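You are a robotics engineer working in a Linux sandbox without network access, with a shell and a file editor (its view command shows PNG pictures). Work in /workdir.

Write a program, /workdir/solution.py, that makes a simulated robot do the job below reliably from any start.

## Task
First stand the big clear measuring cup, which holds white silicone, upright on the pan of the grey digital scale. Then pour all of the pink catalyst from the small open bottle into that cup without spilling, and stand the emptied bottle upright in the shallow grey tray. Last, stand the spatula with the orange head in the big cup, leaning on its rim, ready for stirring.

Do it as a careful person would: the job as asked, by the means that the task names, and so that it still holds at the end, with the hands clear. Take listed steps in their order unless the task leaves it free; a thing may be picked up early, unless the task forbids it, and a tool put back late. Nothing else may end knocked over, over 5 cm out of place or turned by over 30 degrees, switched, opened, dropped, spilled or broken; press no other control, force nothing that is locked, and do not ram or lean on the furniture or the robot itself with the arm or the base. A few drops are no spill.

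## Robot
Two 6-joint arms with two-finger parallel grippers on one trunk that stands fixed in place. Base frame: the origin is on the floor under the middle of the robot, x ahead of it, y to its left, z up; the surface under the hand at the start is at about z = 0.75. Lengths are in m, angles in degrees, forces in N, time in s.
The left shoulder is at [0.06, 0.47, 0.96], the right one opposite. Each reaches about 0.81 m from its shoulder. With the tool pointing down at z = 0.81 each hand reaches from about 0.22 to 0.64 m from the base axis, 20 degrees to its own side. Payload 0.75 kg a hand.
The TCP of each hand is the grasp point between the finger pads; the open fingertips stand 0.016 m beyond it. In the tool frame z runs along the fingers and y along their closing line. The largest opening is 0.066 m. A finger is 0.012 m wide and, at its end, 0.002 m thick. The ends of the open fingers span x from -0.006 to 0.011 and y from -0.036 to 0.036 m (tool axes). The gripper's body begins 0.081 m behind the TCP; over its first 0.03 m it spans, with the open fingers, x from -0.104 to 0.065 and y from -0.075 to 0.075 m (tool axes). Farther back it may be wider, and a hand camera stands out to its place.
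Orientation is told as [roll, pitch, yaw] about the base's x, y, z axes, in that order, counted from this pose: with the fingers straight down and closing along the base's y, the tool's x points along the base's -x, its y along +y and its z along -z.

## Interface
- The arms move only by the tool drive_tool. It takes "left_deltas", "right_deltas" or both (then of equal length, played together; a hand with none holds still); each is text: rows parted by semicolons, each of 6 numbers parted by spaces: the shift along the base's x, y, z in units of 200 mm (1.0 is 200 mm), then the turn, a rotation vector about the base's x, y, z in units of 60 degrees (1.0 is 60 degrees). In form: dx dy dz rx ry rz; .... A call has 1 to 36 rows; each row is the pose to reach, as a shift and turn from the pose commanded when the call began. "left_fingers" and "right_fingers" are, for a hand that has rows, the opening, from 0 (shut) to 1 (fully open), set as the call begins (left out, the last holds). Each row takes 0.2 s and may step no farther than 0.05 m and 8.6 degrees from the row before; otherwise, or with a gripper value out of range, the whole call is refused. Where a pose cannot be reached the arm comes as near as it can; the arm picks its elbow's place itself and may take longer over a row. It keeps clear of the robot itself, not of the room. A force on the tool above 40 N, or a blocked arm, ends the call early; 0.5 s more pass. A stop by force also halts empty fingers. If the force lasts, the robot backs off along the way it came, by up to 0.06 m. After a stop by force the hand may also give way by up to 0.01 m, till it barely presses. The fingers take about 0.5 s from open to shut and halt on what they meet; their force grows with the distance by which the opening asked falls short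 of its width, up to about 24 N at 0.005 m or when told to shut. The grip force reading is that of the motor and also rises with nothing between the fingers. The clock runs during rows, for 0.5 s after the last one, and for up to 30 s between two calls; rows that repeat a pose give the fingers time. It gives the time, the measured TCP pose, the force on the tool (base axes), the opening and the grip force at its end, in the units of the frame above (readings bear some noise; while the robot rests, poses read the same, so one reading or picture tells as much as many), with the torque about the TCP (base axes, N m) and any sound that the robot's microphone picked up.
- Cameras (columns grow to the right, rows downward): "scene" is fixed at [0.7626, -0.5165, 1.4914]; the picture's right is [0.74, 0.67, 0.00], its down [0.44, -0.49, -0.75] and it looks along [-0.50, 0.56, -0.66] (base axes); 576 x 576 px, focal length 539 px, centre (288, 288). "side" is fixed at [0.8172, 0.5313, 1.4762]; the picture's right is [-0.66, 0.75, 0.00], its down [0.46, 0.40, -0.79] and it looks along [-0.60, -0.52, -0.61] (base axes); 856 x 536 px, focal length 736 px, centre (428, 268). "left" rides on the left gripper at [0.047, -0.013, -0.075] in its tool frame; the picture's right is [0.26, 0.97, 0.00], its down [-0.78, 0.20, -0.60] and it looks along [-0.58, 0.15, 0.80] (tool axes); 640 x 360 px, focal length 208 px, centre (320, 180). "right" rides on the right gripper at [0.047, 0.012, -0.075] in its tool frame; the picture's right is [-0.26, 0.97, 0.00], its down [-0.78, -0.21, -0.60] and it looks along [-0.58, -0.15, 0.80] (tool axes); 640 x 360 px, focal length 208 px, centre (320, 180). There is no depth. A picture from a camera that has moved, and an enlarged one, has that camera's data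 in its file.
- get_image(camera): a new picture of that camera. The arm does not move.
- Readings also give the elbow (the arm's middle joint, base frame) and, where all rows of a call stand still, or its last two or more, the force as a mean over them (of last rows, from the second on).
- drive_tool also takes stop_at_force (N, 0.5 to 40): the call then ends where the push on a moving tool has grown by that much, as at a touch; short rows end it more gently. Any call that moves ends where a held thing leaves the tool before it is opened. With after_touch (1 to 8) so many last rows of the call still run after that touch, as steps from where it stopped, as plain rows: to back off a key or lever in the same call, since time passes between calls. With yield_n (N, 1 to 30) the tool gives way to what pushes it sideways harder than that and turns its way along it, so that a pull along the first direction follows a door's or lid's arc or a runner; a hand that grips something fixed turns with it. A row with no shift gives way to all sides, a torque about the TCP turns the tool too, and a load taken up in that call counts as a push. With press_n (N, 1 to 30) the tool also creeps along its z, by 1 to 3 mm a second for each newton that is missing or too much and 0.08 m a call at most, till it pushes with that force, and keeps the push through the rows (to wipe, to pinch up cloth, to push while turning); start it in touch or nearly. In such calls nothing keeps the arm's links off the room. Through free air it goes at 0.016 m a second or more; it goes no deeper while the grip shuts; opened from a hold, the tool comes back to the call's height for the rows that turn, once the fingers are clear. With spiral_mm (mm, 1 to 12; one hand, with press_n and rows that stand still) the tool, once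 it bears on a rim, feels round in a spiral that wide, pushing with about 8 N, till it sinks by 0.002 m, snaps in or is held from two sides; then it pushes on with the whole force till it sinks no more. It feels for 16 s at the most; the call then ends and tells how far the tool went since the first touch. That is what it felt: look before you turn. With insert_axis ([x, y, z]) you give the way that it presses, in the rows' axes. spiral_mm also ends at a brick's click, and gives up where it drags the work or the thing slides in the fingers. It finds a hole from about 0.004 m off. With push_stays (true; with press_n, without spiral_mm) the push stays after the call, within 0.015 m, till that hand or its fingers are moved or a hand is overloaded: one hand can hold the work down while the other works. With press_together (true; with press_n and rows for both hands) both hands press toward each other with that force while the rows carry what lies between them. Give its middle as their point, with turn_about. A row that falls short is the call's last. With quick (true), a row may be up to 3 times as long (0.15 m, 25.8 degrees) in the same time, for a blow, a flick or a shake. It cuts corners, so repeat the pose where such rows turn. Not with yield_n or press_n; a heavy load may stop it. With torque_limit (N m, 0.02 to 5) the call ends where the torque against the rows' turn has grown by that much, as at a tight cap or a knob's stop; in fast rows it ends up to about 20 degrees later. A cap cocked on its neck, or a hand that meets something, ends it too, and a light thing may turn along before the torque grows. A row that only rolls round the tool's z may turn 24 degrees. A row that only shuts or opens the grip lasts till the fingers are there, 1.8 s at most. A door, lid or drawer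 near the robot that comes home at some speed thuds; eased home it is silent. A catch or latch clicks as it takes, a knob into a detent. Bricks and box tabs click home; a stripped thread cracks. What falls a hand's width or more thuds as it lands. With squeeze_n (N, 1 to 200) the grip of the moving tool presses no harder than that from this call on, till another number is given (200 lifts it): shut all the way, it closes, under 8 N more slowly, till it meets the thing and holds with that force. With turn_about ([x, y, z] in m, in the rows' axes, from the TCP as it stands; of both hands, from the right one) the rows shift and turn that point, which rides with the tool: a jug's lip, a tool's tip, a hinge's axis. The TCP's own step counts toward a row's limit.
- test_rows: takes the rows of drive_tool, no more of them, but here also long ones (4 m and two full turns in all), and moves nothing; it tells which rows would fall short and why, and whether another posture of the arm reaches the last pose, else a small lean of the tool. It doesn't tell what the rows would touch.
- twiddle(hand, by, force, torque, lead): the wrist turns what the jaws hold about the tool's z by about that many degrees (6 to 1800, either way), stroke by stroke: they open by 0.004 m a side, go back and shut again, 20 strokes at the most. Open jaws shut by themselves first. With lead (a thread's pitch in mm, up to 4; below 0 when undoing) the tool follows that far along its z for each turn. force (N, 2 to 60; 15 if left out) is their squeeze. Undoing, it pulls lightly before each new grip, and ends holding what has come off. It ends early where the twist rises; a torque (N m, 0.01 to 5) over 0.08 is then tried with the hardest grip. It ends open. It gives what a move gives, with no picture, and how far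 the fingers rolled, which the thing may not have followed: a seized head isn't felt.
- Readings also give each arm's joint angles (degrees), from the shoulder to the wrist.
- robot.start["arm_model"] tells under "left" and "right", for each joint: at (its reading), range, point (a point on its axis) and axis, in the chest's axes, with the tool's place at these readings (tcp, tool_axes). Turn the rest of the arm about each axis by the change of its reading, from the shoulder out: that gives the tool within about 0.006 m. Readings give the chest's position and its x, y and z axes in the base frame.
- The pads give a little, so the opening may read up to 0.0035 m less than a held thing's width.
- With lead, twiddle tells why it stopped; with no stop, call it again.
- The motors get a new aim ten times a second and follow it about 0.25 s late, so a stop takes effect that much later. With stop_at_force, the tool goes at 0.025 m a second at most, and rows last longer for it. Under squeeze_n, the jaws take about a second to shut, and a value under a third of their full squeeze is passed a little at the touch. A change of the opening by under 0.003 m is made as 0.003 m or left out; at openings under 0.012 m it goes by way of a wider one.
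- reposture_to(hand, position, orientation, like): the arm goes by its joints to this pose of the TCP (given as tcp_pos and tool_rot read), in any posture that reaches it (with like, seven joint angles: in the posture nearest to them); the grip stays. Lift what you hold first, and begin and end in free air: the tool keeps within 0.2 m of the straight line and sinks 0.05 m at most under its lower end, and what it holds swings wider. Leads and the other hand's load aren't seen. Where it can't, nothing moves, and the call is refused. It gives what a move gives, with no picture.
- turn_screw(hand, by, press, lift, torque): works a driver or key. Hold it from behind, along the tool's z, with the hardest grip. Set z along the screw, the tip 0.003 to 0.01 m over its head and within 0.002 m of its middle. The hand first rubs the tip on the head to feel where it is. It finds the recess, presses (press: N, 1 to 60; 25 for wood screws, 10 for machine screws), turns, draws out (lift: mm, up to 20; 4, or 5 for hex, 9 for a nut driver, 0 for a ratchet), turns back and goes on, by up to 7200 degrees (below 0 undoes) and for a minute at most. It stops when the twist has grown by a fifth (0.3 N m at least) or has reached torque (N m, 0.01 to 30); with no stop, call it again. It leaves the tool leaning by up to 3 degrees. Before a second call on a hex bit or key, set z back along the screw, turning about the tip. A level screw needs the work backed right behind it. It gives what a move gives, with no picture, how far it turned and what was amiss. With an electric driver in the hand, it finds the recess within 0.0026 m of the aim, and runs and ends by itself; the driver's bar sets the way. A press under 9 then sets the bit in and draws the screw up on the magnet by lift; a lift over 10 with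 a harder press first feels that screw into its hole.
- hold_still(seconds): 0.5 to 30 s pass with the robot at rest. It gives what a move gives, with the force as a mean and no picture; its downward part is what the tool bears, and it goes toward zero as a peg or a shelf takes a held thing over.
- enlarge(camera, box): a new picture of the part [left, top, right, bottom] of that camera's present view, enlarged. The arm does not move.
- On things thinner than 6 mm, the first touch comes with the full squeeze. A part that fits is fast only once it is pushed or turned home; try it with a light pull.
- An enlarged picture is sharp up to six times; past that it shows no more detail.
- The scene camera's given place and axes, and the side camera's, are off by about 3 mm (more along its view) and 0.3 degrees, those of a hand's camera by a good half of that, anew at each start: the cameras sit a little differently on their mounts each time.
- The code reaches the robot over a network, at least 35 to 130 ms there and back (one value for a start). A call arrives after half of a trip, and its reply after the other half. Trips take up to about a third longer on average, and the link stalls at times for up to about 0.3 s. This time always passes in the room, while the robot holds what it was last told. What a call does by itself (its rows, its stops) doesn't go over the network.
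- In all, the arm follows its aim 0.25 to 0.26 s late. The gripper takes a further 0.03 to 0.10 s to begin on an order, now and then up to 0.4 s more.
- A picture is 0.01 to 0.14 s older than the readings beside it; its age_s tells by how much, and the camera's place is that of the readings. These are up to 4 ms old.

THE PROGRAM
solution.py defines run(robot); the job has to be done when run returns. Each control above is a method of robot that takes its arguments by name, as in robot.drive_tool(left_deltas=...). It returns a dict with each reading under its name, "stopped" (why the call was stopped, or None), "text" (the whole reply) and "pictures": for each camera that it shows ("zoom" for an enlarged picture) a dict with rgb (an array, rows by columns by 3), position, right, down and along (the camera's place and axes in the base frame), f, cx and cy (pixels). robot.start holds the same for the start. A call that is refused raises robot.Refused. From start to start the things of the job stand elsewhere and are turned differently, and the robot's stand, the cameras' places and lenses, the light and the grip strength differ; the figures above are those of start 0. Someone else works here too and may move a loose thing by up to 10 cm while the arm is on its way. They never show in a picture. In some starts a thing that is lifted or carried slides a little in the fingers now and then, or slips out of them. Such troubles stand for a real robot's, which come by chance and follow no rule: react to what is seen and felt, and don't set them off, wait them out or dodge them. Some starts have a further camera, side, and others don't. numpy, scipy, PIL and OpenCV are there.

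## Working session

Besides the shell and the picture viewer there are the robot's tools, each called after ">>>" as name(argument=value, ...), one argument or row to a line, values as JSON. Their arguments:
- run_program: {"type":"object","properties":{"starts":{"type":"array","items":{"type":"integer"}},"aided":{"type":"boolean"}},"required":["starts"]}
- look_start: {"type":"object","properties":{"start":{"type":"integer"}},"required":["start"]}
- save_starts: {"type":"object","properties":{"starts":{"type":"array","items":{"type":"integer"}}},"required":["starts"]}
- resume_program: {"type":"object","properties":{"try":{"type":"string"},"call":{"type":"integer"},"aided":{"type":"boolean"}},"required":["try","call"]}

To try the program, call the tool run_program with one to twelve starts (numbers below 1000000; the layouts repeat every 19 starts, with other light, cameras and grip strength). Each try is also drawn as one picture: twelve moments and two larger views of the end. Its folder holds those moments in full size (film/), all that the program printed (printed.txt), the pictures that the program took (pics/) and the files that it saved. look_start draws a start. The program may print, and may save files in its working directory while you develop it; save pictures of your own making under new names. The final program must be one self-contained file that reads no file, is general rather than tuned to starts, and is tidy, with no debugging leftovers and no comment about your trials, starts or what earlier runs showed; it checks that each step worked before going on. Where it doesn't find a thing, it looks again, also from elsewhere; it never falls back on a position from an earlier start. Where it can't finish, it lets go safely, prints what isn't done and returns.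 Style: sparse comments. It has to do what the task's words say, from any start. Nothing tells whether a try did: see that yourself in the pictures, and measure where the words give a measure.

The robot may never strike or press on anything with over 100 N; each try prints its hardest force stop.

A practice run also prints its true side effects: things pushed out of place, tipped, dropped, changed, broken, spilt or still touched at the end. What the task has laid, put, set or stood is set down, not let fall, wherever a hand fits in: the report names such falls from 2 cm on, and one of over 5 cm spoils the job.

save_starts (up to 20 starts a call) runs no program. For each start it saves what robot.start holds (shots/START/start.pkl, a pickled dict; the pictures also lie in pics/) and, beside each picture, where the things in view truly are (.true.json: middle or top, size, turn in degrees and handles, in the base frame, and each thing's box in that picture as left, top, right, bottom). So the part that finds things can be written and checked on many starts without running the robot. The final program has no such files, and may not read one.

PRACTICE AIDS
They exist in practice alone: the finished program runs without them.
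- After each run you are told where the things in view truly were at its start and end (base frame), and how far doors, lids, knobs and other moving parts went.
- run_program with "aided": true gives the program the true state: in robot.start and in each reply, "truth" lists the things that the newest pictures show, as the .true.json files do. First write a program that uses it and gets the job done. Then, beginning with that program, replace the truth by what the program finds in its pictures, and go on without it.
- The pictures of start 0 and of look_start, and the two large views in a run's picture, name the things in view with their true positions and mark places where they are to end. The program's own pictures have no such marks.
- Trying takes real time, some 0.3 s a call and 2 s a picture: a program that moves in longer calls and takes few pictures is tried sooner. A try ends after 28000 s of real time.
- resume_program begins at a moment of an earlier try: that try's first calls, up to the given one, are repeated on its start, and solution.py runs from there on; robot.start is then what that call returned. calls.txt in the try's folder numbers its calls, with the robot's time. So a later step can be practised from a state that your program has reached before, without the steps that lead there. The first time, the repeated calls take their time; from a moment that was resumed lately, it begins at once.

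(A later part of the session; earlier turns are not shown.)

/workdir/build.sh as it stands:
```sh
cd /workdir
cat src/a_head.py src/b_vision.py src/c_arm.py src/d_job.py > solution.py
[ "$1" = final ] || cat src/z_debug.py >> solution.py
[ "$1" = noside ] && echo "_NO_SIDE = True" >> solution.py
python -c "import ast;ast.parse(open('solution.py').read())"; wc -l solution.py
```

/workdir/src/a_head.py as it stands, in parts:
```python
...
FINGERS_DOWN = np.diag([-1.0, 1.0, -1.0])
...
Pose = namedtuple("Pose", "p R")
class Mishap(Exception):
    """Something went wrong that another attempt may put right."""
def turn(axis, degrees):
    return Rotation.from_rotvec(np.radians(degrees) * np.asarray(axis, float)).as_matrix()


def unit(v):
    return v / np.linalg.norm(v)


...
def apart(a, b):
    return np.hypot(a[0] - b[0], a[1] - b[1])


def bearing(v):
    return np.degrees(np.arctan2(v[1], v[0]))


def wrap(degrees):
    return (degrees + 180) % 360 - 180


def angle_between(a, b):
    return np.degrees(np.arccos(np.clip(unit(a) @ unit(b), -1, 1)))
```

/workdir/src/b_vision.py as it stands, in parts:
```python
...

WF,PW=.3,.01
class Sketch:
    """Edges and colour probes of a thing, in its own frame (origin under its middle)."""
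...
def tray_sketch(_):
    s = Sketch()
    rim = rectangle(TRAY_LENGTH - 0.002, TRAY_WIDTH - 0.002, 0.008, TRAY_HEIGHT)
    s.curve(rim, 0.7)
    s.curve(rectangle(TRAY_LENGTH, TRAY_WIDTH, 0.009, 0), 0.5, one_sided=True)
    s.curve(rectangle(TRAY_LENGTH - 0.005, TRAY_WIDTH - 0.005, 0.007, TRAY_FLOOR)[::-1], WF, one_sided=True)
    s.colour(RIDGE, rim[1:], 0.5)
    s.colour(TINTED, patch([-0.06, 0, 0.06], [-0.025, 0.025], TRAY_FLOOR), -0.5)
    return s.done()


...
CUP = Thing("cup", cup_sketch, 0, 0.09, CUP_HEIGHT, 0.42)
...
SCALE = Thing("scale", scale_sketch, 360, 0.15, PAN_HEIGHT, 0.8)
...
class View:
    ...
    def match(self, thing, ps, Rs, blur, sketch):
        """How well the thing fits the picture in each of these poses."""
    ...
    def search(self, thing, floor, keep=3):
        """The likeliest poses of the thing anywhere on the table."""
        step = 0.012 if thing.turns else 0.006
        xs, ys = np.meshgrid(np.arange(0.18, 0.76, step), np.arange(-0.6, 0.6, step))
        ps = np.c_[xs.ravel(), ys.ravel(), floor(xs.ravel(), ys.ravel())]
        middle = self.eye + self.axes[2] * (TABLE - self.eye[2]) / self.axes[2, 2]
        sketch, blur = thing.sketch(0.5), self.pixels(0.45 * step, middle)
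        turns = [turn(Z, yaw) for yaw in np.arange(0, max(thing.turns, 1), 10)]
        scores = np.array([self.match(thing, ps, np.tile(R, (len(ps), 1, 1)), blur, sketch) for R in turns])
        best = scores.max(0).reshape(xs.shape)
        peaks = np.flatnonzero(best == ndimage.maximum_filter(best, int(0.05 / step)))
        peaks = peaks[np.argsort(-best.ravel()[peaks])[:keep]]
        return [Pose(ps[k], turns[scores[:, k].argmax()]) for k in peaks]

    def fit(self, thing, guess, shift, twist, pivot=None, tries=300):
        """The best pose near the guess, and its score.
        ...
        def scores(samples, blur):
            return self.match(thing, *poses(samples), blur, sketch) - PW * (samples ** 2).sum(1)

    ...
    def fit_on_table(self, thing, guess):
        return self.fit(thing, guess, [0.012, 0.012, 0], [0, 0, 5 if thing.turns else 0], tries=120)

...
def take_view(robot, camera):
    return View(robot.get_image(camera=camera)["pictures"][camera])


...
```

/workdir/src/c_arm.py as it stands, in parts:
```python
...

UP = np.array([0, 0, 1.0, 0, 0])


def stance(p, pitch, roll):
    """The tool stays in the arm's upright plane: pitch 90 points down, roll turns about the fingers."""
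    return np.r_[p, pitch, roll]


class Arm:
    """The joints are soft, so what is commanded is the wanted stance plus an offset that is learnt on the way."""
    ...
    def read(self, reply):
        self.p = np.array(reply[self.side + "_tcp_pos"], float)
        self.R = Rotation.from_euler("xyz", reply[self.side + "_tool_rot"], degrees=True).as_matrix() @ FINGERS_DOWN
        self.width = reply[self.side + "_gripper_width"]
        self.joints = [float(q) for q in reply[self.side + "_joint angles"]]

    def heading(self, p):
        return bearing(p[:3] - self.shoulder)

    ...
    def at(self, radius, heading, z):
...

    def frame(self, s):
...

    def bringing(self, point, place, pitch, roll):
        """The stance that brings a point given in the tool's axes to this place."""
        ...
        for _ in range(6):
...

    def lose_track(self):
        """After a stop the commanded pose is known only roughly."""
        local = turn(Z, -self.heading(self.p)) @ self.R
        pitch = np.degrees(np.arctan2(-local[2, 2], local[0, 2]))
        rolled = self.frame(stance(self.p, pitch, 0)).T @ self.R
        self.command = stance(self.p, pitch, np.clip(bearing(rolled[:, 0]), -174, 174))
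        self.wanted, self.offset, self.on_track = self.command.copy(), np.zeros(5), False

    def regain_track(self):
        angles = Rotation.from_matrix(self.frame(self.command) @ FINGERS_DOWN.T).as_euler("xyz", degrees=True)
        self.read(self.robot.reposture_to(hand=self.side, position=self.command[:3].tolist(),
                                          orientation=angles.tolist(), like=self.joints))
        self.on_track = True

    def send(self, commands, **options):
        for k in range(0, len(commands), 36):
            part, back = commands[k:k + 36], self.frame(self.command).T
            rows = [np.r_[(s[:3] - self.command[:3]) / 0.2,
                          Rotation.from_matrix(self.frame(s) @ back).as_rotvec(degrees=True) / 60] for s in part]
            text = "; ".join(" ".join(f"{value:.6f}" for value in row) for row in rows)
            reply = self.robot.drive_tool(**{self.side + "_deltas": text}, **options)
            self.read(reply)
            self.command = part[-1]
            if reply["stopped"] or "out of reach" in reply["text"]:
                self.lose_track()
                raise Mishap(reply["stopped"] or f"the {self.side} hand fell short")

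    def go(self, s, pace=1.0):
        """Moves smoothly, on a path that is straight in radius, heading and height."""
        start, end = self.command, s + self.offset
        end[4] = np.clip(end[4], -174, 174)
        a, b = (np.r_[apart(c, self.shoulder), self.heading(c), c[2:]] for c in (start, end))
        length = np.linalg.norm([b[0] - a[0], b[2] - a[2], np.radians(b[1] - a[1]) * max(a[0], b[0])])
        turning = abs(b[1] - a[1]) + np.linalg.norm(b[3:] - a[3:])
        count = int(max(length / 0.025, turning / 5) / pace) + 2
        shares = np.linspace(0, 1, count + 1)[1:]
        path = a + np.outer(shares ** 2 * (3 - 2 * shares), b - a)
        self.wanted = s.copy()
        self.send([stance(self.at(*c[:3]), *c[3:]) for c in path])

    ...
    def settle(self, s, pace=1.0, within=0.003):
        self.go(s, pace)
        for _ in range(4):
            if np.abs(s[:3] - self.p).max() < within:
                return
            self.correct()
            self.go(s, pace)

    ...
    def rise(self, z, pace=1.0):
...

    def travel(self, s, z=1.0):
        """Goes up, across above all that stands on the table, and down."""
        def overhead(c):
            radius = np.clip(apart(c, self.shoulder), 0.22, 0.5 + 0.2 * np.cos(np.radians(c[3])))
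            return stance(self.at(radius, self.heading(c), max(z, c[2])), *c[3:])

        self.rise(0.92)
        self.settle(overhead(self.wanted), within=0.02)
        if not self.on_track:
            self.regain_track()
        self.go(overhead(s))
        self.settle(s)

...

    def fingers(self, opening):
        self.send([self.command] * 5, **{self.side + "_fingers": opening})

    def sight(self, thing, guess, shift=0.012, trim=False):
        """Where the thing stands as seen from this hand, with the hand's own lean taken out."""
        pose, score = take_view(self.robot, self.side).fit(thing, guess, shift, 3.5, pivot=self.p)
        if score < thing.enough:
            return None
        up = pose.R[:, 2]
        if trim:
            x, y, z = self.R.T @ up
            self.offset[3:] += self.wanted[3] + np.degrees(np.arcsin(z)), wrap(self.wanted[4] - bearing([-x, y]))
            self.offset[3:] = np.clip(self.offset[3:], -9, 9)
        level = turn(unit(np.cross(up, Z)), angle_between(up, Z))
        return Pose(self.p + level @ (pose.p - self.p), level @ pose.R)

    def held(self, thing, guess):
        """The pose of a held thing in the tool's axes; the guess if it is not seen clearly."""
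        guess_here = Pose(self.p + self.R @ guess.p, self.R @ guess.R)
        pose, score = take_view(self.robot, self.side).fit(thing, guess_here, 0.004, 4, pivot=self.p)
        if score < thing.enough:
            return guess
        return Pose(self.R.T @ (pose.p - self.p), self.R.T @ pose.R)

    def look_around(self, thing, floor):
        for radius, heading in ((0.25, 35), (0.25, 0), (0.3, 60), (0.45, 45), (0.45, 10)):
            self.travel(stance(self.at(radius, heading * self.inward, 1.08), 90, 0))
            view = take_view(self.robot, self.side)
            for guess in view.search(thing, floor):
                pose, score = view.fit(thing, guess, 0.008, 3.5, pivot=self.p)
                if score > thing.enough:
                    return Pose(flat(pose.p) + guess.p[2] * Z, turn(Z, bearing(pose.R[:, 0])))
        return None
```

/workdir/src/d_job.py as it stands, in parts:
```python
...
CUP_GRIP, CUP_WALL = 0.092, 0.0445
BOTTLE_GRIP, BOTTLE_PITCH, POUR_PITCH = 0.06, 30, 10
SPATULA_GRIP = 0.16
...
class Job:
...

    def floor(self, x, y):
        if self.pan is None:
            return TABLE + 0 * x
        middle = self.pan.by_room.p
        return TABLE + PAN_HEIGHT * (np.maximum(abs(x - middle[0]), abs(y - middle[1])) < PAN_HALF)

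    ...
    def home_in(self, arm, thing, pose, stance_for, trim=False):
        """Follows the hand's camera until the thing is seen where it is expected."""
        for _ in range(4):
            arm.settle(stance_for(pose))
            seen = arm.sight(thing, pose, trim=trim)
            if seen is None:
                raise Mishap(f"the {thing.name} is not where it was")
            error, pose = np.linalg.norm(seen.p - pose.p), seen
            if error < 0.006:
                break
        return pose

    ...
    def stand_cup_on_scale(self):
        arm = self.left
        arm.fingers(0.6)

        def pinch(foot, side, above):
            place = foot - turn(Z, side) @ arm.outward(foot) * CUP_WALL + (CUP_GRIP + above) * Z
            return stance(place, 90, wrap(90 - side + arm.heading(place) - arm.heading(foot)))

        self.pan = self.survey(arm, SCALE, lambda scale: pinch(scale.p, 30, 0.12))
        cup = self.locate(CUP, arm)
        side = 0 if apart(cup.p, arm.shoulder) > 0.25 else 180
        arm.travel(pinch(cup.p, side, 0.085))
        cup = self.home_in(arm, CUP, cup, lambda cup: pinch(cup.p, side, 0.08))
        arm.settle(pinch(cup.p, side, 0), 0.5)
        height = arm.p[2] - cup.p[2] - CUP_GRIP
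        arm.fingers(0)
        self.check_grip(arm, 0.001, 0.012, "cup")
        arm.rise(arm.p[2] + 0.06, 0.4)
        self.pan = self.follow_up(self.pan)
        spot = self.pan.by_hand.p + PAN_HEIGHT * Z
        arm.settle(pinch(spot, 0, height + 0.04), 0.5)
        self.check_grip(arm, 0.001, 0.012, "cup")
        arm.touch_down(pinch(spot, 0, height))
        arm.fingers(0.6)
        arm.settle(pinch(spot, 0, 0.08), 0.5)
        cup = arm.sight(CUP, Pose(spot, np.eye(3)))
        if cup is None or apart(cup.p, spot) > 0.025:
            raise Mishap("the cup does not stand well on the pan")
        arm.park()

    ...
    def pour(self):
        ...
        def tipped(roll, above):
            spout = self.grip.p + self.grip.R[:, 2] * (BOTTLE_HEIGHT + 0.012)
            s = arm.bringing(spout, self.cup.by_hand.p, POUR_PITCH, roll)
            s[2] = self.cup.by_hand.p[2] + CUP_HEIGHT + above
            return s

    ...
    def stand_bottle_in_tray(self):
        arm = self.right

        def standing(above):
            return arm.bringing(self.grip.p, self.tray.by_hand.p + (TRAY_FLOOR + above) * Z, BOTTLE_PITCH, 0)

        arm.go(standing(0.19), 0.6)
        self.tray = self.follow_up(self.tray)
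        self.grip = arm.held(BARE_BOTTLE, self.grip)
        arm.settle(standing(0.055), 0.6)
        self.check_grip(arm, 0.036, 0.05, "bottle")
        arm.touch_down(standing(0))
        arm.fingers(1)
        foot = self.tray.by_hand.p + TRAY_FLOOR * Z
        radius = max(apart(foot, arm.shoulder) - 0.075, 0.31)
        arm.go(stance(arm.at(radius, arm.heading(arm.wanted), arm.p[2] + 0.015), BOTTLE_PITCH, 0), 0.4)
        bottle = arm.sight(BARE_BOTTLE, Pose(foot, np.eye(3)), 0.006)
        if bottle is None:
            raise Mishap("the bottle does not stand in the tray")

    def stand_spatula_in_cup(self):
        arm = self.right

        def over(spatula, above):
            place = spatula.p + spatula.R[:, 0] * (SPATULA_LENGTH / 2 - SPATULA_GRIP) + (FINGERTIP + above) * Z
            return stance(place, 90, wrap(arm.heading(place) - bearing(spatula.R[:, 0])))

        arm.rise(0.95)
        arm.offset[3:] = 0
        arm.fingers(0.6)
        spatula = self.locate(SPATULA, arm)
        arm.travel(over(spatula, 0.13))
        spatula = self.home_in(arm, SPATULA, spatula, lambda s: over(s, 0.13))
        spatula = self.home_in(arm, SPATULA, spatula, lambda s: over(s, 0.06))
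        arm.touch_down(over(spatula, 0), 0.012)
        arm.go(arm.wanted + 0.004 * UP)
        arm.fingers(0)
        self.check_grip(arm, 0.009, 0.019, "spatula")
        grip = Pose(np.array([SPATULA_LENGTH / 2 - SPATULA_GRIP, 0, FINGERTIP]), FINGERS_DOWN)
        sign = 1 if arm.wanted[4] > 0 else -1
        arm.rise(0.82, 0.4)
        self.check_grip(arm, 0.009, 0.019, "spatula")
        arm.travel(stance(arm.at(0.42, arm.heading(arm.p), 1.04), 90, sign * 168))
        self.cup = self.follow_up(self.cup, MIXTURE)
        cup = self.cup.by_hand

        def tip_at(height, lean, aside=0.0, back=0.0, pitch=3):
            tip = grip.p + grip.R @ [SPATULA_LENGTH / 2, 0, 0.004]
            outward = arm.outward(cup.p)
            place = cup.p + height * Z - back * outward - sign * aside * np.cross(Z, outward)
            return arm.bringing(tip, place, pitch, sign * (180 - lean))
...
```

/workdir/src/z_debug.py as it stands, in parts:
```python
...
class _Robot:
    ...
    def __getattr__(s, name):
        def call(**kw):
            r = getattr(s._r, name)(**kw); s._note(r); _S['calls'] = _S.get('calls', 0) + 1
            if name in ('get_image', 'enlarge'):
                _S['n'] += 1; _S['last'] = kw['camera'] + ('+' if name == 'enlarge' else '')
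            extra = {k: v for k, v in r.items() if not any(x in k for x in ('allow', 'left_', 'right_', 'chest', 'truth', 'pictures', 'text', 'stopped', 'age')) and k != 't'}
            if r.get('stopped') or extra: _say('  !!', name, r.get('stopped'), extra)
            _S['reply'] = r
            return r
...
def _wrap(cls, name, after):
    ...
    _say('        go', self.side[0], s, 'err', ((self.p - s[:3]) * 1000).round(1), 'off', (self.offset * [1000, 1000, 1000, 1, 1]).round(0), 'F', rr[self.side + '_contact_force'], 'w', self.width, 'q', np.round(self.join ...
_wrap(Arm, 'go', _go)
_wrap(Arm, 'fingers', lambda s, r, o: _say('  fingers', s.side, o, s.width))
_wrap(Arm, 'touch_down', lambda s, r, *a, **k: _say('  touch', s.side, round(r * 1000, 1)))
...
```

```bash
cd /workdir && python - <<'E'
s=open('src/b_vision.py').read()
s=s.replace("WF,PW=.3,.01\n","").replace("WF, one_sided","0.3, one_sided").replace("- PW * (samples","- 0.015 * (samples")
s=s.replace("floor(xs.ravel(), ys.ravel())","floor(thing, xs.ravel(), ys.ravel())")
s=s.replace("[0.012, 0.012, 0], [0, 0, 5 if","[0.014, 0.014, 0], [0, 0, 5 if")
open('src/b_vision.py','w').write(s)

s=open('src/c_arm.py').read()
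a=s.index("    def lose_track"); b=s.index("    def go(self")
s=s[:a]+'''    def lose_track(self):
        """After a stop the commanded pose is known only roughly, until the next swing."""
        local = turn(Z, -self.heading(self.p)) @ self.R
        pitch = np.degrees(np.arctan2(-local[2, 2], local[0, 2]))
        rolled = self.frame(stance(self.p, pitch, 0)).T @ self.R
        self.command = stance(self.p, pitch, np.clip(bearing(rolled[:, 0]), -ROLL_LIMIT, ROLL_LIMIT))
        self.wanted, self.offset = self.command.copy(), np.zeros(5)

    def call(self, control, **arguments):
        try:
            reply = control(**arguments)
        except self.robot.Refused as refusal:
            raise Mishap(f"the {self.side} arm refused a move: {refusal}")
        self.read(reply)
        if reply["stopped"] or "out of reach" in reply["text"]:
            self.lose_track()
            raise Mishap(reply["stopped"] or f"the {self.side} hand fell short")

    def send(self, commands, **options):
        for k in range(0, len(commands), 36):
            part, back = commands[k:k + 36], self.frame(self.command).T
            rows = [np.r_[(s[:3] - self.command[:3]) / 0.2,
                          Rotation.from_matrix(self.frame(s) @ back).as_rotvec(degrees=True) / 60] for s in part]
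            text = "; ".join(" ".join(f"{value:.6f}" for value in row) for row in rows)
            self.call(self.robot.drive_tool, **{self.side + "_deltas": text}, **options)
            self.command = part[-1]

    def command_for(self, s):
        return np.r_[s[:4] + self.offset[:4], np.clip(s[4] + self.offset[4], -ROLL_LIMIT, ROLL_LIMIT)]

    def swing(self, s):
        """Goes by the joints, with the forearm unrolled, which a straight wrist does not upset."""
        command = self.command_for(s)
        angles = Rotation.from_matrix(self.frame(command) @ FINGERS_DOWN.T).as_euler("xyz", degrees=True)
        self.call(self.robot.reposture_to, hand=self.side, position=command[:3].tolist(), orientation=angles.tolist(),
                  like=[*self.joints[:4], 0.0, 0.0, float(command[4] * self.inward)])
        self.wanted, self.command = s.copy(), command

'''+s[b:]
s=s.replace('''        start, end = self.command, s + self.offset
        end[4] = np.clip(end[4], -174, 174)
        a, b = (np.r_[apart(c, self.shoulder), self.heading(c), c[2:]] for c in (start, end))
''','''        a, b = (np.r_[apart(c, self.shoulder), self.heading(c), c[2:]] for c in (self.command, self.command_for(s)))
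''')
s=s.replace("UP = np.array([0, 0, 1.0, 0, 0])","UP = np.array([0, 0, 1.0, 0, 0])\nROLL_LIMIT = 174")
s=s.replace('''        self.go(s, pace)
        for _ in range(4):
            if np.abs''','''        if not np.allclose(s, self.wanted):
            self.go(s, pace)
        for _ in range(4):
            if np.abs''')
a=s.index("    def travel"); b=s.index("    def fingers")
s=s[:a]+'''    def overhead(self, s):
        radius = np.clip(apart(s, self.shoulder), 0.22, 0.47 + 0.2 * np.cos(np.radians(s[3])))
        return stance(self.at(radius, self.heading(s), max(1.06, s[2])), *s[3:])

    def withdraw(self):
        self.rise(0.92)
        self.settle(self.overhead(self.wanted), within=0.04)

    def travel(self, s, within=0.008):
        """Goes up, across above all that stands on the table, and down."""
        self.withdraw()
        self.offset = np.array([0, 0, 0.003, 0, 0])
        self.swing(self.overhead(s))
        self.settle(s, within=within)

    def park(self):
        self.travel(stance(self.at(0.24, 10 * self.inward, 1.08), 90, 0), 0.04)

'''+s[b:]
a=s.index("    def sight"); b=s.index("    def held")
s=s[:a]+'''    def sight(self, thing, guess, trim=False):
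        """Where the thing stands as seen from this hand, with the hand's own lean taken out."""
        pose, score = take_view(self.robot, self.side).fit(thing, guess, [0.01, 0.01, 0.007], 3, pivot=self.p)
        if score < thing.enough:
            return None
        up = pose.R[:, 2]
        level = turn(unit(np.cross(up, Z)), angle_between(up, Z))
        if trim:
            lean = np.degrees(np.cross(Z, self.frame(self.wanted) @ self.R.T @ up))
            outward, reach = self.outward(self.p), np.cos(np.radians(self.wanted[3]))
            change = lean @ np.cross(Z, outward), lean @ outward * reach / (reach ** 2 + 0.05)
            self.offset[3:] = np.clip(self.offset[3:] + change, -9, 9)
        return Pose(self.p + level @ (pose.p - self.p), level @ pose.R)

'''+s[b:]
s=s.replace("pose, score = view.fit(thing, guess, 0.008, 3.5, pivot=self.p)","pose, score = view.fit(thing, guess, 0.007, 3, pivot=self.p)")
open('src/c_arm.py','w').write(s)

s=open('src/d_job.py').read()
s=s.replace('''    def floor(self, x, y):
        if self.pan is None:''','''    def floor(self, thing, x, y):
        if self.pan is None or thing is SCALE:''')
s=s.replace("POUR_PITCH = 0.06, 30, 10","POUR_PITCH = 0.06, 30, 5")
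s=s.replace('''        for _ in range(4):
            arm.settle(stance_for(pose))''','''        for _ in range(3):
            arm.settle(stance_for(pose), within=0.006)''').replace("if error < 0.006","if error < 0.009")
s=s.replace("return stance(place, 90, wrap(90 - side","return stance(place, 90 - 4 * np.cos(np.radians(side)), wrap(90 - side")
s=s.replace('''        arm.travel(pinch(cup.p, side, 0.085))
        cup = self.home_in(arm, CUP, cup, lambda cup: pinch(cup.p, side, 0.08))''','''        arm.travel(pinch(cup.p, side, 0.08))
        cup = self.home_in(arm, CUP, cup, lambda cup: pinch(cup.p, side, 0.08), trim=True)
        cup = self.home_in(arm, CUP, cup, lambda cup: pinch(cup.p, side, 0.06))''')
s=s.replace("s = arm.bringing(spout, self.cup.by_hand.p, POUR_PITCH, roll)","s = arm.bringing(spout, self.cup.by_hand.p - 0.008 * arm.outward(self.cup.by_hand.p), POUR_PITCH, roll)")
s=s.replace("Pose(foot, np.eye(3)), 0.006)","Pose(foot, np.eye(3)))")
s=s.replace('''        arm.travel(stance(arm.at(0.42, arm.heading(arm.p), 1.04), 90, sign * 168))''','''        arm.withdraw()
        arm.go(stance(arm.at(0.42, arm.heading(arm.p), 1.06), 90, sign * 168))''')
s=s.replace('''        arm.rise(0.95)
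        arm.offset[3:] = 0
''','''        arm.rise(0.95)
''')
open('src/d_job.py','w').write(s)
s=open('src/z_debug.py').read()
s=s.replace("if r.get('stopped') or extra:","if r.get('stopped') or (extra and name not in ('get_image', 'enlarge')):")
s=s.replace("_wrap(Arm, 'go', _go)","_wrap(Arm, 'go', _go)\n_wrap(Arm, 'swing', _go)")
open('src/z_debug.py','w').write(s)
E
cat > tr.sh <<'E'
# tr.sh run [from] [to] : condensed trace (-a as 4th arg: with moves)
f=/workdir/runs/$1/trace.txt
python - "$f" "${2:-0}" "${3:-9999}" "$4" <<'P'
import sys,re
L=open(sys.argv[1]).read().split('\n'); out=[]; pend={}
for l in L:
    try: t=float(l.split()[0])
    except: 
        if l.strip() and 'File' in l and 'solution' in l: out.append(l.strip())
        elif re.match(r'\S+(Error|Mishap)',l): out.append(l[:200])
        continue
    if not float(sys.argv[2])<=t<=float(sys.argv[3]): continue
    l=re.sub(r' +',' ',l).strip().replace('[ ','[').replace(' ]',']')
    if sys.argv[4]!='-a':
        if ' go ' in l or '+ ' in l: continue
        if 'TRUE' in l: pend[l.split()[2]]=l; continue
        out+=pend.values(); pend={}
    else: l=re.sub(r' F \[.*?\]','',l)
    out.append(l[:170])
print('\n'.join(out+list(pend.values())))
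P
E
sh build.sh
```

```text
874 solution.py
```

>>> run_program(
  starts=[0],
  aided=true,
)

```text
start 0: the program ran to its end; ended at 189 s after 124 calls; force stops 0; side effects: none; picture: runs/011_start0/film.png
truly, at the start (base frame, m): big measuring cup middle [0.358, 0.287, 0.811], turned -55.0 degrees; scale pan top [0.392, 0.1, 0.775], turned -88.0 degrees; catalyst bottle middle [0.46, -0.197, 0.804], turned -126.0 degrees; drying tray middle [0.29, -0.08, 0.761], turned -90.0 degrees; mixing spatula middle [0.366, -0.273, 0.754], turned 175.0 degrees; scale tare key middle [0.301, 0.053, 0.772], slid to -0.0 (shut 0.0, open 0.002); scale power key middle [0.301, 0.147, 0.772], slid to -0.0 (shut 0.0, open 0.002); digital scale middle [0.37, 0.1, 0.762], turned -90.0 degrees; silicone can cap middle [0.61, -0.236, 0.92], turned -82.0 degrees
truly, at the end (base frame, m): big measuring cup middle [0.393, 0.102, 0.836], turned -62.0 degrees; scale pan top [0.392, 0.1, 0.775], turned -88.0 degrees; catalyst bottle middle [0.275, -0.07, 0.808], turned -100.0 degrees; drying tray middle [0.291, -0.078, 0.761], turned -90.0 degrees; mixing spatula middle [0.366, -0.273, 0.754], turned 175.0 degrees; scale tare key middle [0.301, 0.053, 0.772], slid to -0.0 (shut 0.0, open 0.002); digital scale middle [0.37, 0.1, 0.762], turned -90.0 degrees; scale power key middle [0.301, 0.147, 0.772], slid to -0.0 (shut 0.0, open 0.002); catalyst bottle cap middle [0.58, -0.14, 0.757], turned -90.0 degrees; silicone can cap middle [0.61, -0.236, 0.92], turned -82.0 degrees; can of silicone middle [0.615, -0.268, 0.843], turned -82.0 degrees
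truly, parts that move: scale tare key slides from 0 (shut) to 2 (open) mm: -0 at the start, -0 to -0 on the way, -0 at the end; scale power key slides from 0 (shut) to 2 (open) mm: -0 at the start, -0 to -0 on the way, -0 at the end; glue gun trigger turns from 0 (shut) to 20 (open) degrees: -0 at the start, -0 to -0 on the way, -0 at the end
t 188.8 real 457 pics 44 ['188.8   !! drive_tool None {\'right hand out of reach, approached as far as the arm can\': "row 6 (row 6: the arm would meet the robot\'s body; short by ', '188.8 MISHAP the right hand fell short', '188.8 CRASH Traceback (most recent call last):\n  File "solution.py", line 869, in run\n    _run(_Robot(robot))\n    ~~~~^^^^^^^^^^^^^^^\n  File "solution']
```

```bash
cd /workdir && sh tr.sh 011_start0 25 && sh tr.sh 011_start0 175 999 -a | tail -22; grep -h "out of reach" runs/011_start0/trace.txt | cut -c1-500
```

```text
27.8 TRUE cup [0.359, 0.297, 0.811] yaw -44.0 tilt 1
27.8 fingers left 0 0.0025
31.0 TRUE cup [0.355, 0.296, 0.871] yaw -44.0 tilt 4
31.0 find scale [0.392 0.102 0.75]
49.8 TRUE cup [0.394, 0.103, 0.836] yaw -62.0 tilt 1
49.8 touch left 2.8
51.6 fingers left 0.6 0.0395
55.0 fit 16 left cup 0.96 seen 0.90 [0.402 0.115 0.784] up [-2.3 -1.2] yaw 0
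55.0 sight cup [0.395 0.112 0.784] [0.6 3.6]
60.8 fingers right 1 0.066
60.8 find cup [0.394 0.103 0.775]
67.8 fit 21 right cup 0.78 seen 0.93 [0.389 0.096 0.78] up [2. -0.8] yaw -0
67.8 sight cup [0.396 0.093 0.78] [0. 0.]
70.2 fit 22 right cup 0.73 seen 1.00 [0.388 0.097 0.781] up [2.7 -1.9] yaw -1
70.2 sight cup [0.398 0.09 0.78] [0. 0.]
70.2 find tray [0.29 -0.079 0.75]
80.5 fit 27 right tray 1.02 seen 0.79 [0.285 -0.082 0.747] up [1.5 1.7] yaw 86
80.5 sight tray [0.29 -0.076 0.748] [0. 0.]
82.6 fingers right 1 0.066
82.6 find bottle [0.46 -0.196 0.75]
93.5 fit 32 right bottle 0.74 seen 1.00 [0.469 -0.211 0.748] up [2.2 -2.5] yaw -3
93.5 sight bottle [0.472 -0.214 0.75] [-0.6 3.8]
95.1 fit 33 right bottle 0.76 seen 1.00 [0.469 -0.211 0.749] up [2.1 -2.7] yaw -3
95.1 sight bottle [0.472 -0.214 0.749] [-0.5 4.3]
96.7 fit 34 right bottle 0.79 seen 1.00 [0.467 -0.208 0.749] up [1.6 -3.4] yaw -2
96.7 sight bottle [0.469 -0.212 0.749] [-0.5 4.3]
101.0 TRUE bottle [0.463, -0.202, 0.804] yaw -128.0 tilt 0
101.0 fingers right 0 0.043
114.4 TRUE bottle [0.404, 0.114, 1.018] yaw -101.0 tilt 24
114.4 find cup [0.394 0.103 0.775]
114.4 fit 39 right empty bottle 0.58 seen 0.92 [0.424 0.126 0.968] up [-9.6 -22.5] yaw 22
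114.4 held empty bottle [45.8 -2.7 31.6] was [50.8 0. 29.3] turn [0. -1.4 -0.]
168.9 TRUE bottle [0.282, -0.071, 1.015] yaw -101.0 tilt 1
168.9 find tray [0.29 -0.079 0.75]
168.9 fit 44 right empty bottle 0.53 seen 1.00 [0.287 -0.074 0.964] up [5.1 -0.4] yaw 26
168.9 held empty bottle [42.5 -2.7 31.3] was [45.8 -2.7 31.6] turn [-0.6 2.5 0.6]
184.2 TRUE bottle [0.275, -0.072, 0.808] yaw -100.0 tilt 0
185.2 TRUE tray [0.291, -0.078, 0.761] yaw -90.0 tilt 0
185.2 touch right 5.8
187.0 TRUE bottle [0.275, -0.07, 0.808] yaw -100.0 tilt 0
187.0 fingers right 1 0.0655
188.8 !! drive_tool None {'right hand out of reach, approached as far as the arm can': "row 6 (row 6: the arm would meet the robot's body; short by 0.005 m and 0.0 degree
188.8 MISHAP the right hand fell short
188.8 CRASH Traceback (most recent call last):
File "solution.py", line 869, in run
File "solution.py", line 807, in run
File "solution.py", line 748, in stand_bottle_in_tray
File "solution.py", line 843, in g
File "solution.py", line 497, in go
File "solution.py", line 474, in send
File "solution.py", line 466, in call
<run_path>.Mishap: the right hand fell short
182.2 TRUE bottle [0.275, -0.072, 0.814] yaw -100.0 tilt 0
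182.2 go r [0.285 -0.079 0.82 30. 0.] err [-2.8 -3.3 -3.8] off [-1. 1. 2. -0. 4.] w 0.0425 q [60 26 0 137 0 -42 4] #119
183.2 TRUE bottle [0.274, -0.072, 0.81] yaw -100.0 tilt 0
183.2 go r [0.285 -0.079 0.816 30. 0.] err [-2.9 -3.6 -3.7] off [-1. 1. 2. -0. 4.] w 0.0425 q [60 27 0 136 0 -42 4] #120
184.2 TRUE bottle [0.275, -0.072, 0.808] yaw -100.0 tilt 0
184.2 go r [0.285 -0.079 0.812 30. 0.] err [-2.7 -3. -2.1] off [-1. 1. 2. -0. 4.] w 0.0425 q [60 27 0 136 0 -43 4] #121
185.2 TRUE tray [0.291, -0.078, 0.761] yaw -90.0 tilt 0
185.2 go r [0.285 -0.079 0.808 30. 0.] err [-1.7 -1.8 1.8] off [-1. 1. 2. -0. 4.] w 0.0425 q [60 28 0 136 0 -44 4] #122
185.2 touch right 5.8
187.0 TRUE bottle [0.275, -0.07, 0.808] yaw -100.0 tilt 0
187.0 fingers right 1 0.0655
188.8 !! drive_tool None {'right hand out of reach, approached as far as the arm can': "row 6 (row 6: the arm would meet the robot's body; short by 0.005 m and 0.0 degree
188.8 MISHAP the right hand fell short
188.8 CRASH Traceback (most recent call last):
File "solution.py", line 869, in run
File "solution.py", line 807, in run
File "solution.py", line 748, in stand_bottle_in_tray
File "solution.py", line 843, in g
File "solution.py", line 497, in go
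File "solution.py", line 474, in send
File "solution.py", line 466, in call
<run_path>.Mishap: the right hand fell short
 188.8   !! drive_tool None {'right hand out of reach, approached as far as the arm can': "row 6 (row 6: the arm would meet the robot's body; short by 0.005 m and 0.0 degrees)"}
```

View /workdir/runs/011_start0/film.png

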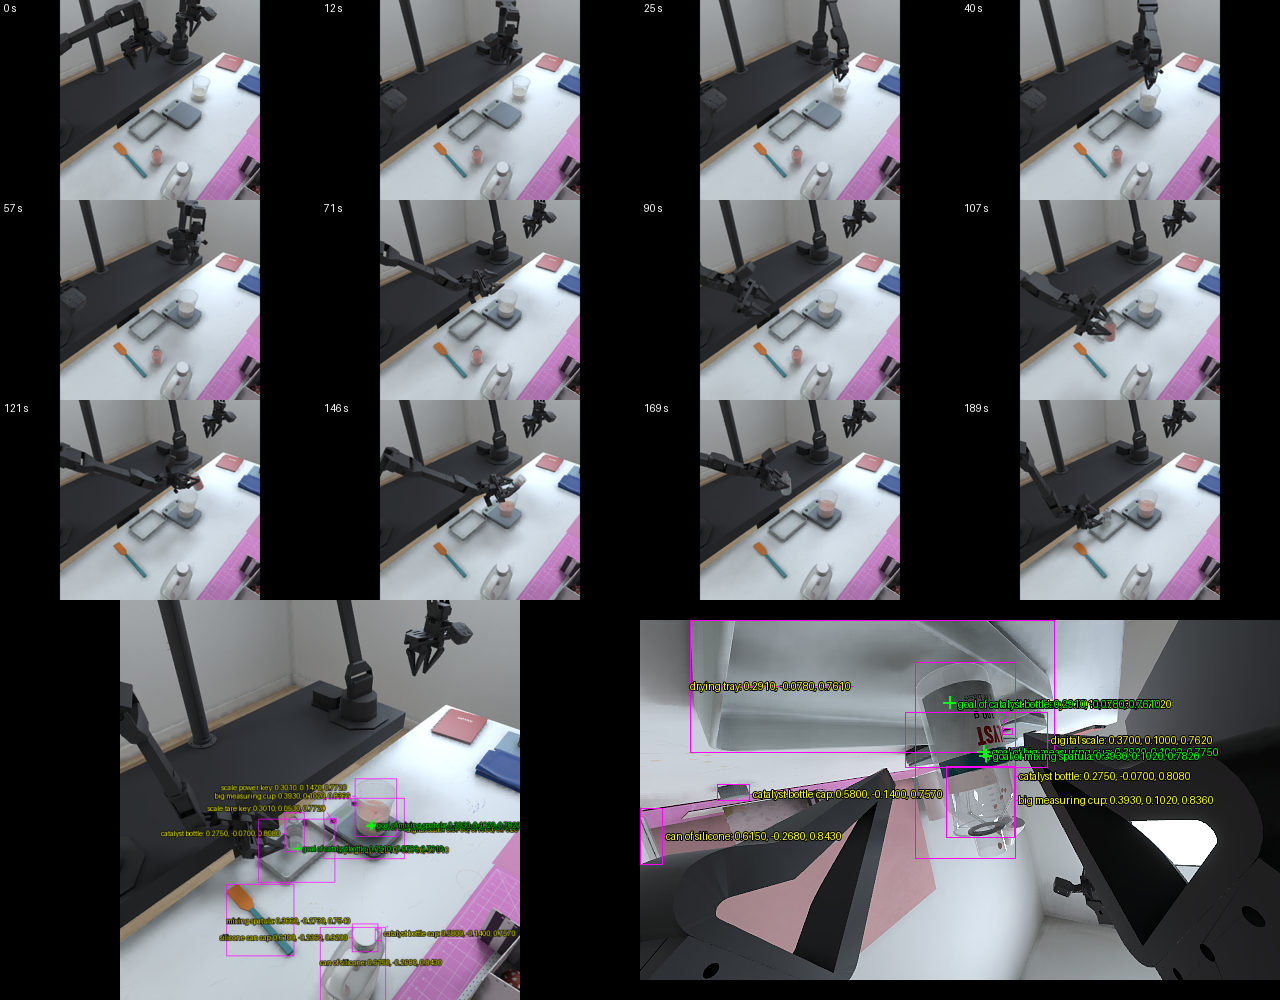

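```bash
cd /workdir && cat src/a_head.py src/b_vision.py src/c_arm.py > solution.py && cat >> solution.py <<'E'
import re
def run(robot):
    A=Arm(robot,'right'); A.park()
    def test(path):
        back=A.frame(A.command).T
        rows=[np.r_[(s[:3]-A.command[:3])/.2,Rotation.from_matrix(A.frame(s)@back).as_rotvec(degrees=True)/60] for s in path]
        return robot.test_rows(right_deltas="; ".join(" ".join(f"{v:.6f}" for v in r) for r in rows))['text']
    out=[]; first=True
    for pitch,z,roll in ((30,.805,0),(30,.83,0),(30,.86,0),(38,.805,0),(38,.83,0),(45,.81,0),(30,.95,-170),(10,.95,-170),(90,.76,0),(90,.76,170),(90,.76,90),(86,.84,90)):
        line=[]
        for hd in (10,25,40,50,60,70,80):
            rs=np.arange(.54,.11,-.0125) if pitch<80 else np.arange(.45,.1,-.0125)
            t=test([stance(A.at(.5 if pitch<80 else .4,hd,1.0),pitch,roll)]+[stance(A.at(r,hd,z),pitch,roll) for r in rs])
            if first and 'short' in t: out.append(t); first=False
            m=re.search(r'rows? (\d+)',t) if 'short' in t else None
            line.append('%d:%s%s'%(hd,'%.3f'%rs[max(int(m.group(1))-3,0)] if m else 'all','b' if 'body' in t else ''))
        out.append('%s %s'%((pitch,z,roll),' '.join(line)))
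    open('out.txt','w').write('\n'.join(out))
E
```

```text
(no output)
```

>>> run_program(
  starts=[0],
  aided=true,
)

```text
start 0: the program ran to its end; ended at 9 s after 85 calls; force stops 0; side effects: none; picture: runs/012_start0/film.png
truly, at the start (base frame, m): big measuring cup middle [0.358, 0.287, 0.811], turned -55.0 degrees; scale pan top [0.392, 0.1, 0.775], turned -88.0 degrees; catalyst bottle middle [0.46, -0.197, 0.804], turned -126.0 degrees; drying tray middle [0.29, -0.08, 0.761], turned -90.0 degrees; mixing spatula middle [0.366, -0.273, 0.754], turned 175.0 degrees; scale tare key middle [0.301, 0.053, 0.772], slid to -0.0 (shut 0.0, open 0.002); scale power key middle [0.301, 0.147, 0.772], slid to -0.0 (shut 0.0, open 0.002); digital scale middle [0.37, 0.1, 0.762], turned -90.0 degrees; silicone can cap middle [0.61, -0.236, 0.92], turned -82.0 degrees
truly, at the end (base frame, m): big measuring cup middle [0.358, 0.287, 0.811], turned -55.0 degrees; scale pan top [0.392, 0.1, 0.775], turned -88.0 degrees; catalyst bottle middle [0.46, -0.197, 0.804], turned -126.0 degrees; drying tray middle [0.29, -0.08, 0.761], turned -90.0 degrees; mixing spatula middle [0.366, -0.273, 0.754], turned 175.0 degrees; hot glue stick middle [0.28, -0.575, 0.755], turned -15.0 degrees; hot glue stick middle [0.27, -0.605, 0.755], turned -2.0 degrees; used stick with cured rubber on it middle [0.4, -0.6, 0.751], turned -78.0 degrees; scale power key middle [0.301, 0.147, 0.772], slid to -0.0 (shut 0.0, open 0.002); silicone can cap middle [0.61, -0.236, 0.92], turned -82.0 degrees; scale tare key middle [0.301, 0.053, 0.772], slid to -0.0 (shut 0.0, open 0.002); digital scale middle [0.37, 0.1, 0.762], turned -90.0 degrees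; small measuring cup middle [0.58, -0.425, 0.788], turned -70.0 degrees; can of silicone middle [0.615, -0.268, 0.843], turned -82.0 degrees; glue gun trigger middle [0.31, -0.747, 0.766], turned to -0.0 degrees (shut 0.0, open 20.0)
truly, parts that move: scale tare key slides from 0 (shut) to 2 (open) mm: -0 at the start, -0 to -0 on the way, -0 at the end; scale power key slides from 0 (shut) to 2 (open) mm: -0 at the start, -0 to -0 on the way, -0 at the end; glue gun trigger turns from 0 (shut) to 20 (open) degrees: -0 at the start, -0 to -0 on the way, -0 at the end
```

```bash
cd /workdir && cat runs/012_start0/out.txt | cut -c1-600
```

```text
right hand would fall short: row 23, 24, 25, 26, 27, 28, 29, 30, 31, 32, 33, 34, 35, 36 (row 23: the arm would meet the robot's body; short by 0.014 m and 0.0 degrees; no clear posture reaches the last pose from here)
(30, 0.805, 0) 10:0.290b 25:0.303b 40:0.303b 50:0.353b 60:0.453b 70:0.540b 80:0.540b
(30, 0.83, 0) 10:0.265b 25:0.265b 40:0.278b 50:0.315b 60:0.403b 70:0.540b 80:0.540b
(30, 0.86, 0) 10:0.253b 25:0.253b 40:0.253b 50:0.253b 60:0.253b 70:0.253b 80:0.253b
(38, 0.805, 0) 10:0.253b 25:0.265b 40:0.278b 50:0.328b 60:0.415b 70:0.540b 80:0.540b
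(38, 0.83, 0) 10:0.240b 25:0.253b 40:0.278b 50:0.315b 60:0.378b 70:0.528b 80:0.540b
(45, 0.81, 0) 10:0.228b 25:0.253b 40:0.278b 50:0.315b 60:0.403b 70:0.540b 80:0.540b
(30, 0.95, -170) 10:0.253b 25:0.253b 40:0.540 50:0.540 60:0.540 70:0.540 80:0.540
(10, 0.95, -170) 10:0.540 25:0.540 40:0.540 50:0.540 60:0.540 70:0.540 80:0.540
(90, 0.76, 0) 10:0.187b 25:0.200b 40:0.237b 50:0.287b 60:0.375b 70:0.450b 80:0.450b
(90, 0.76, 170) 10:0.225b 25:0.237b 40:0.250b 50:0.300b 60:0.387b 70:0.450b 80:0.450b
(90, 0.76, 90) 10:0.200b 25:0.212b 40:0.250b 50:0.275b 60:0.350b 70:0.450b 80:0.450b
(86, 0.84, 90) 10:0.175b 25:0.175b 40:0.200b 50:0.237b 60:0.300b 70:0.412b 80:0.450b
```

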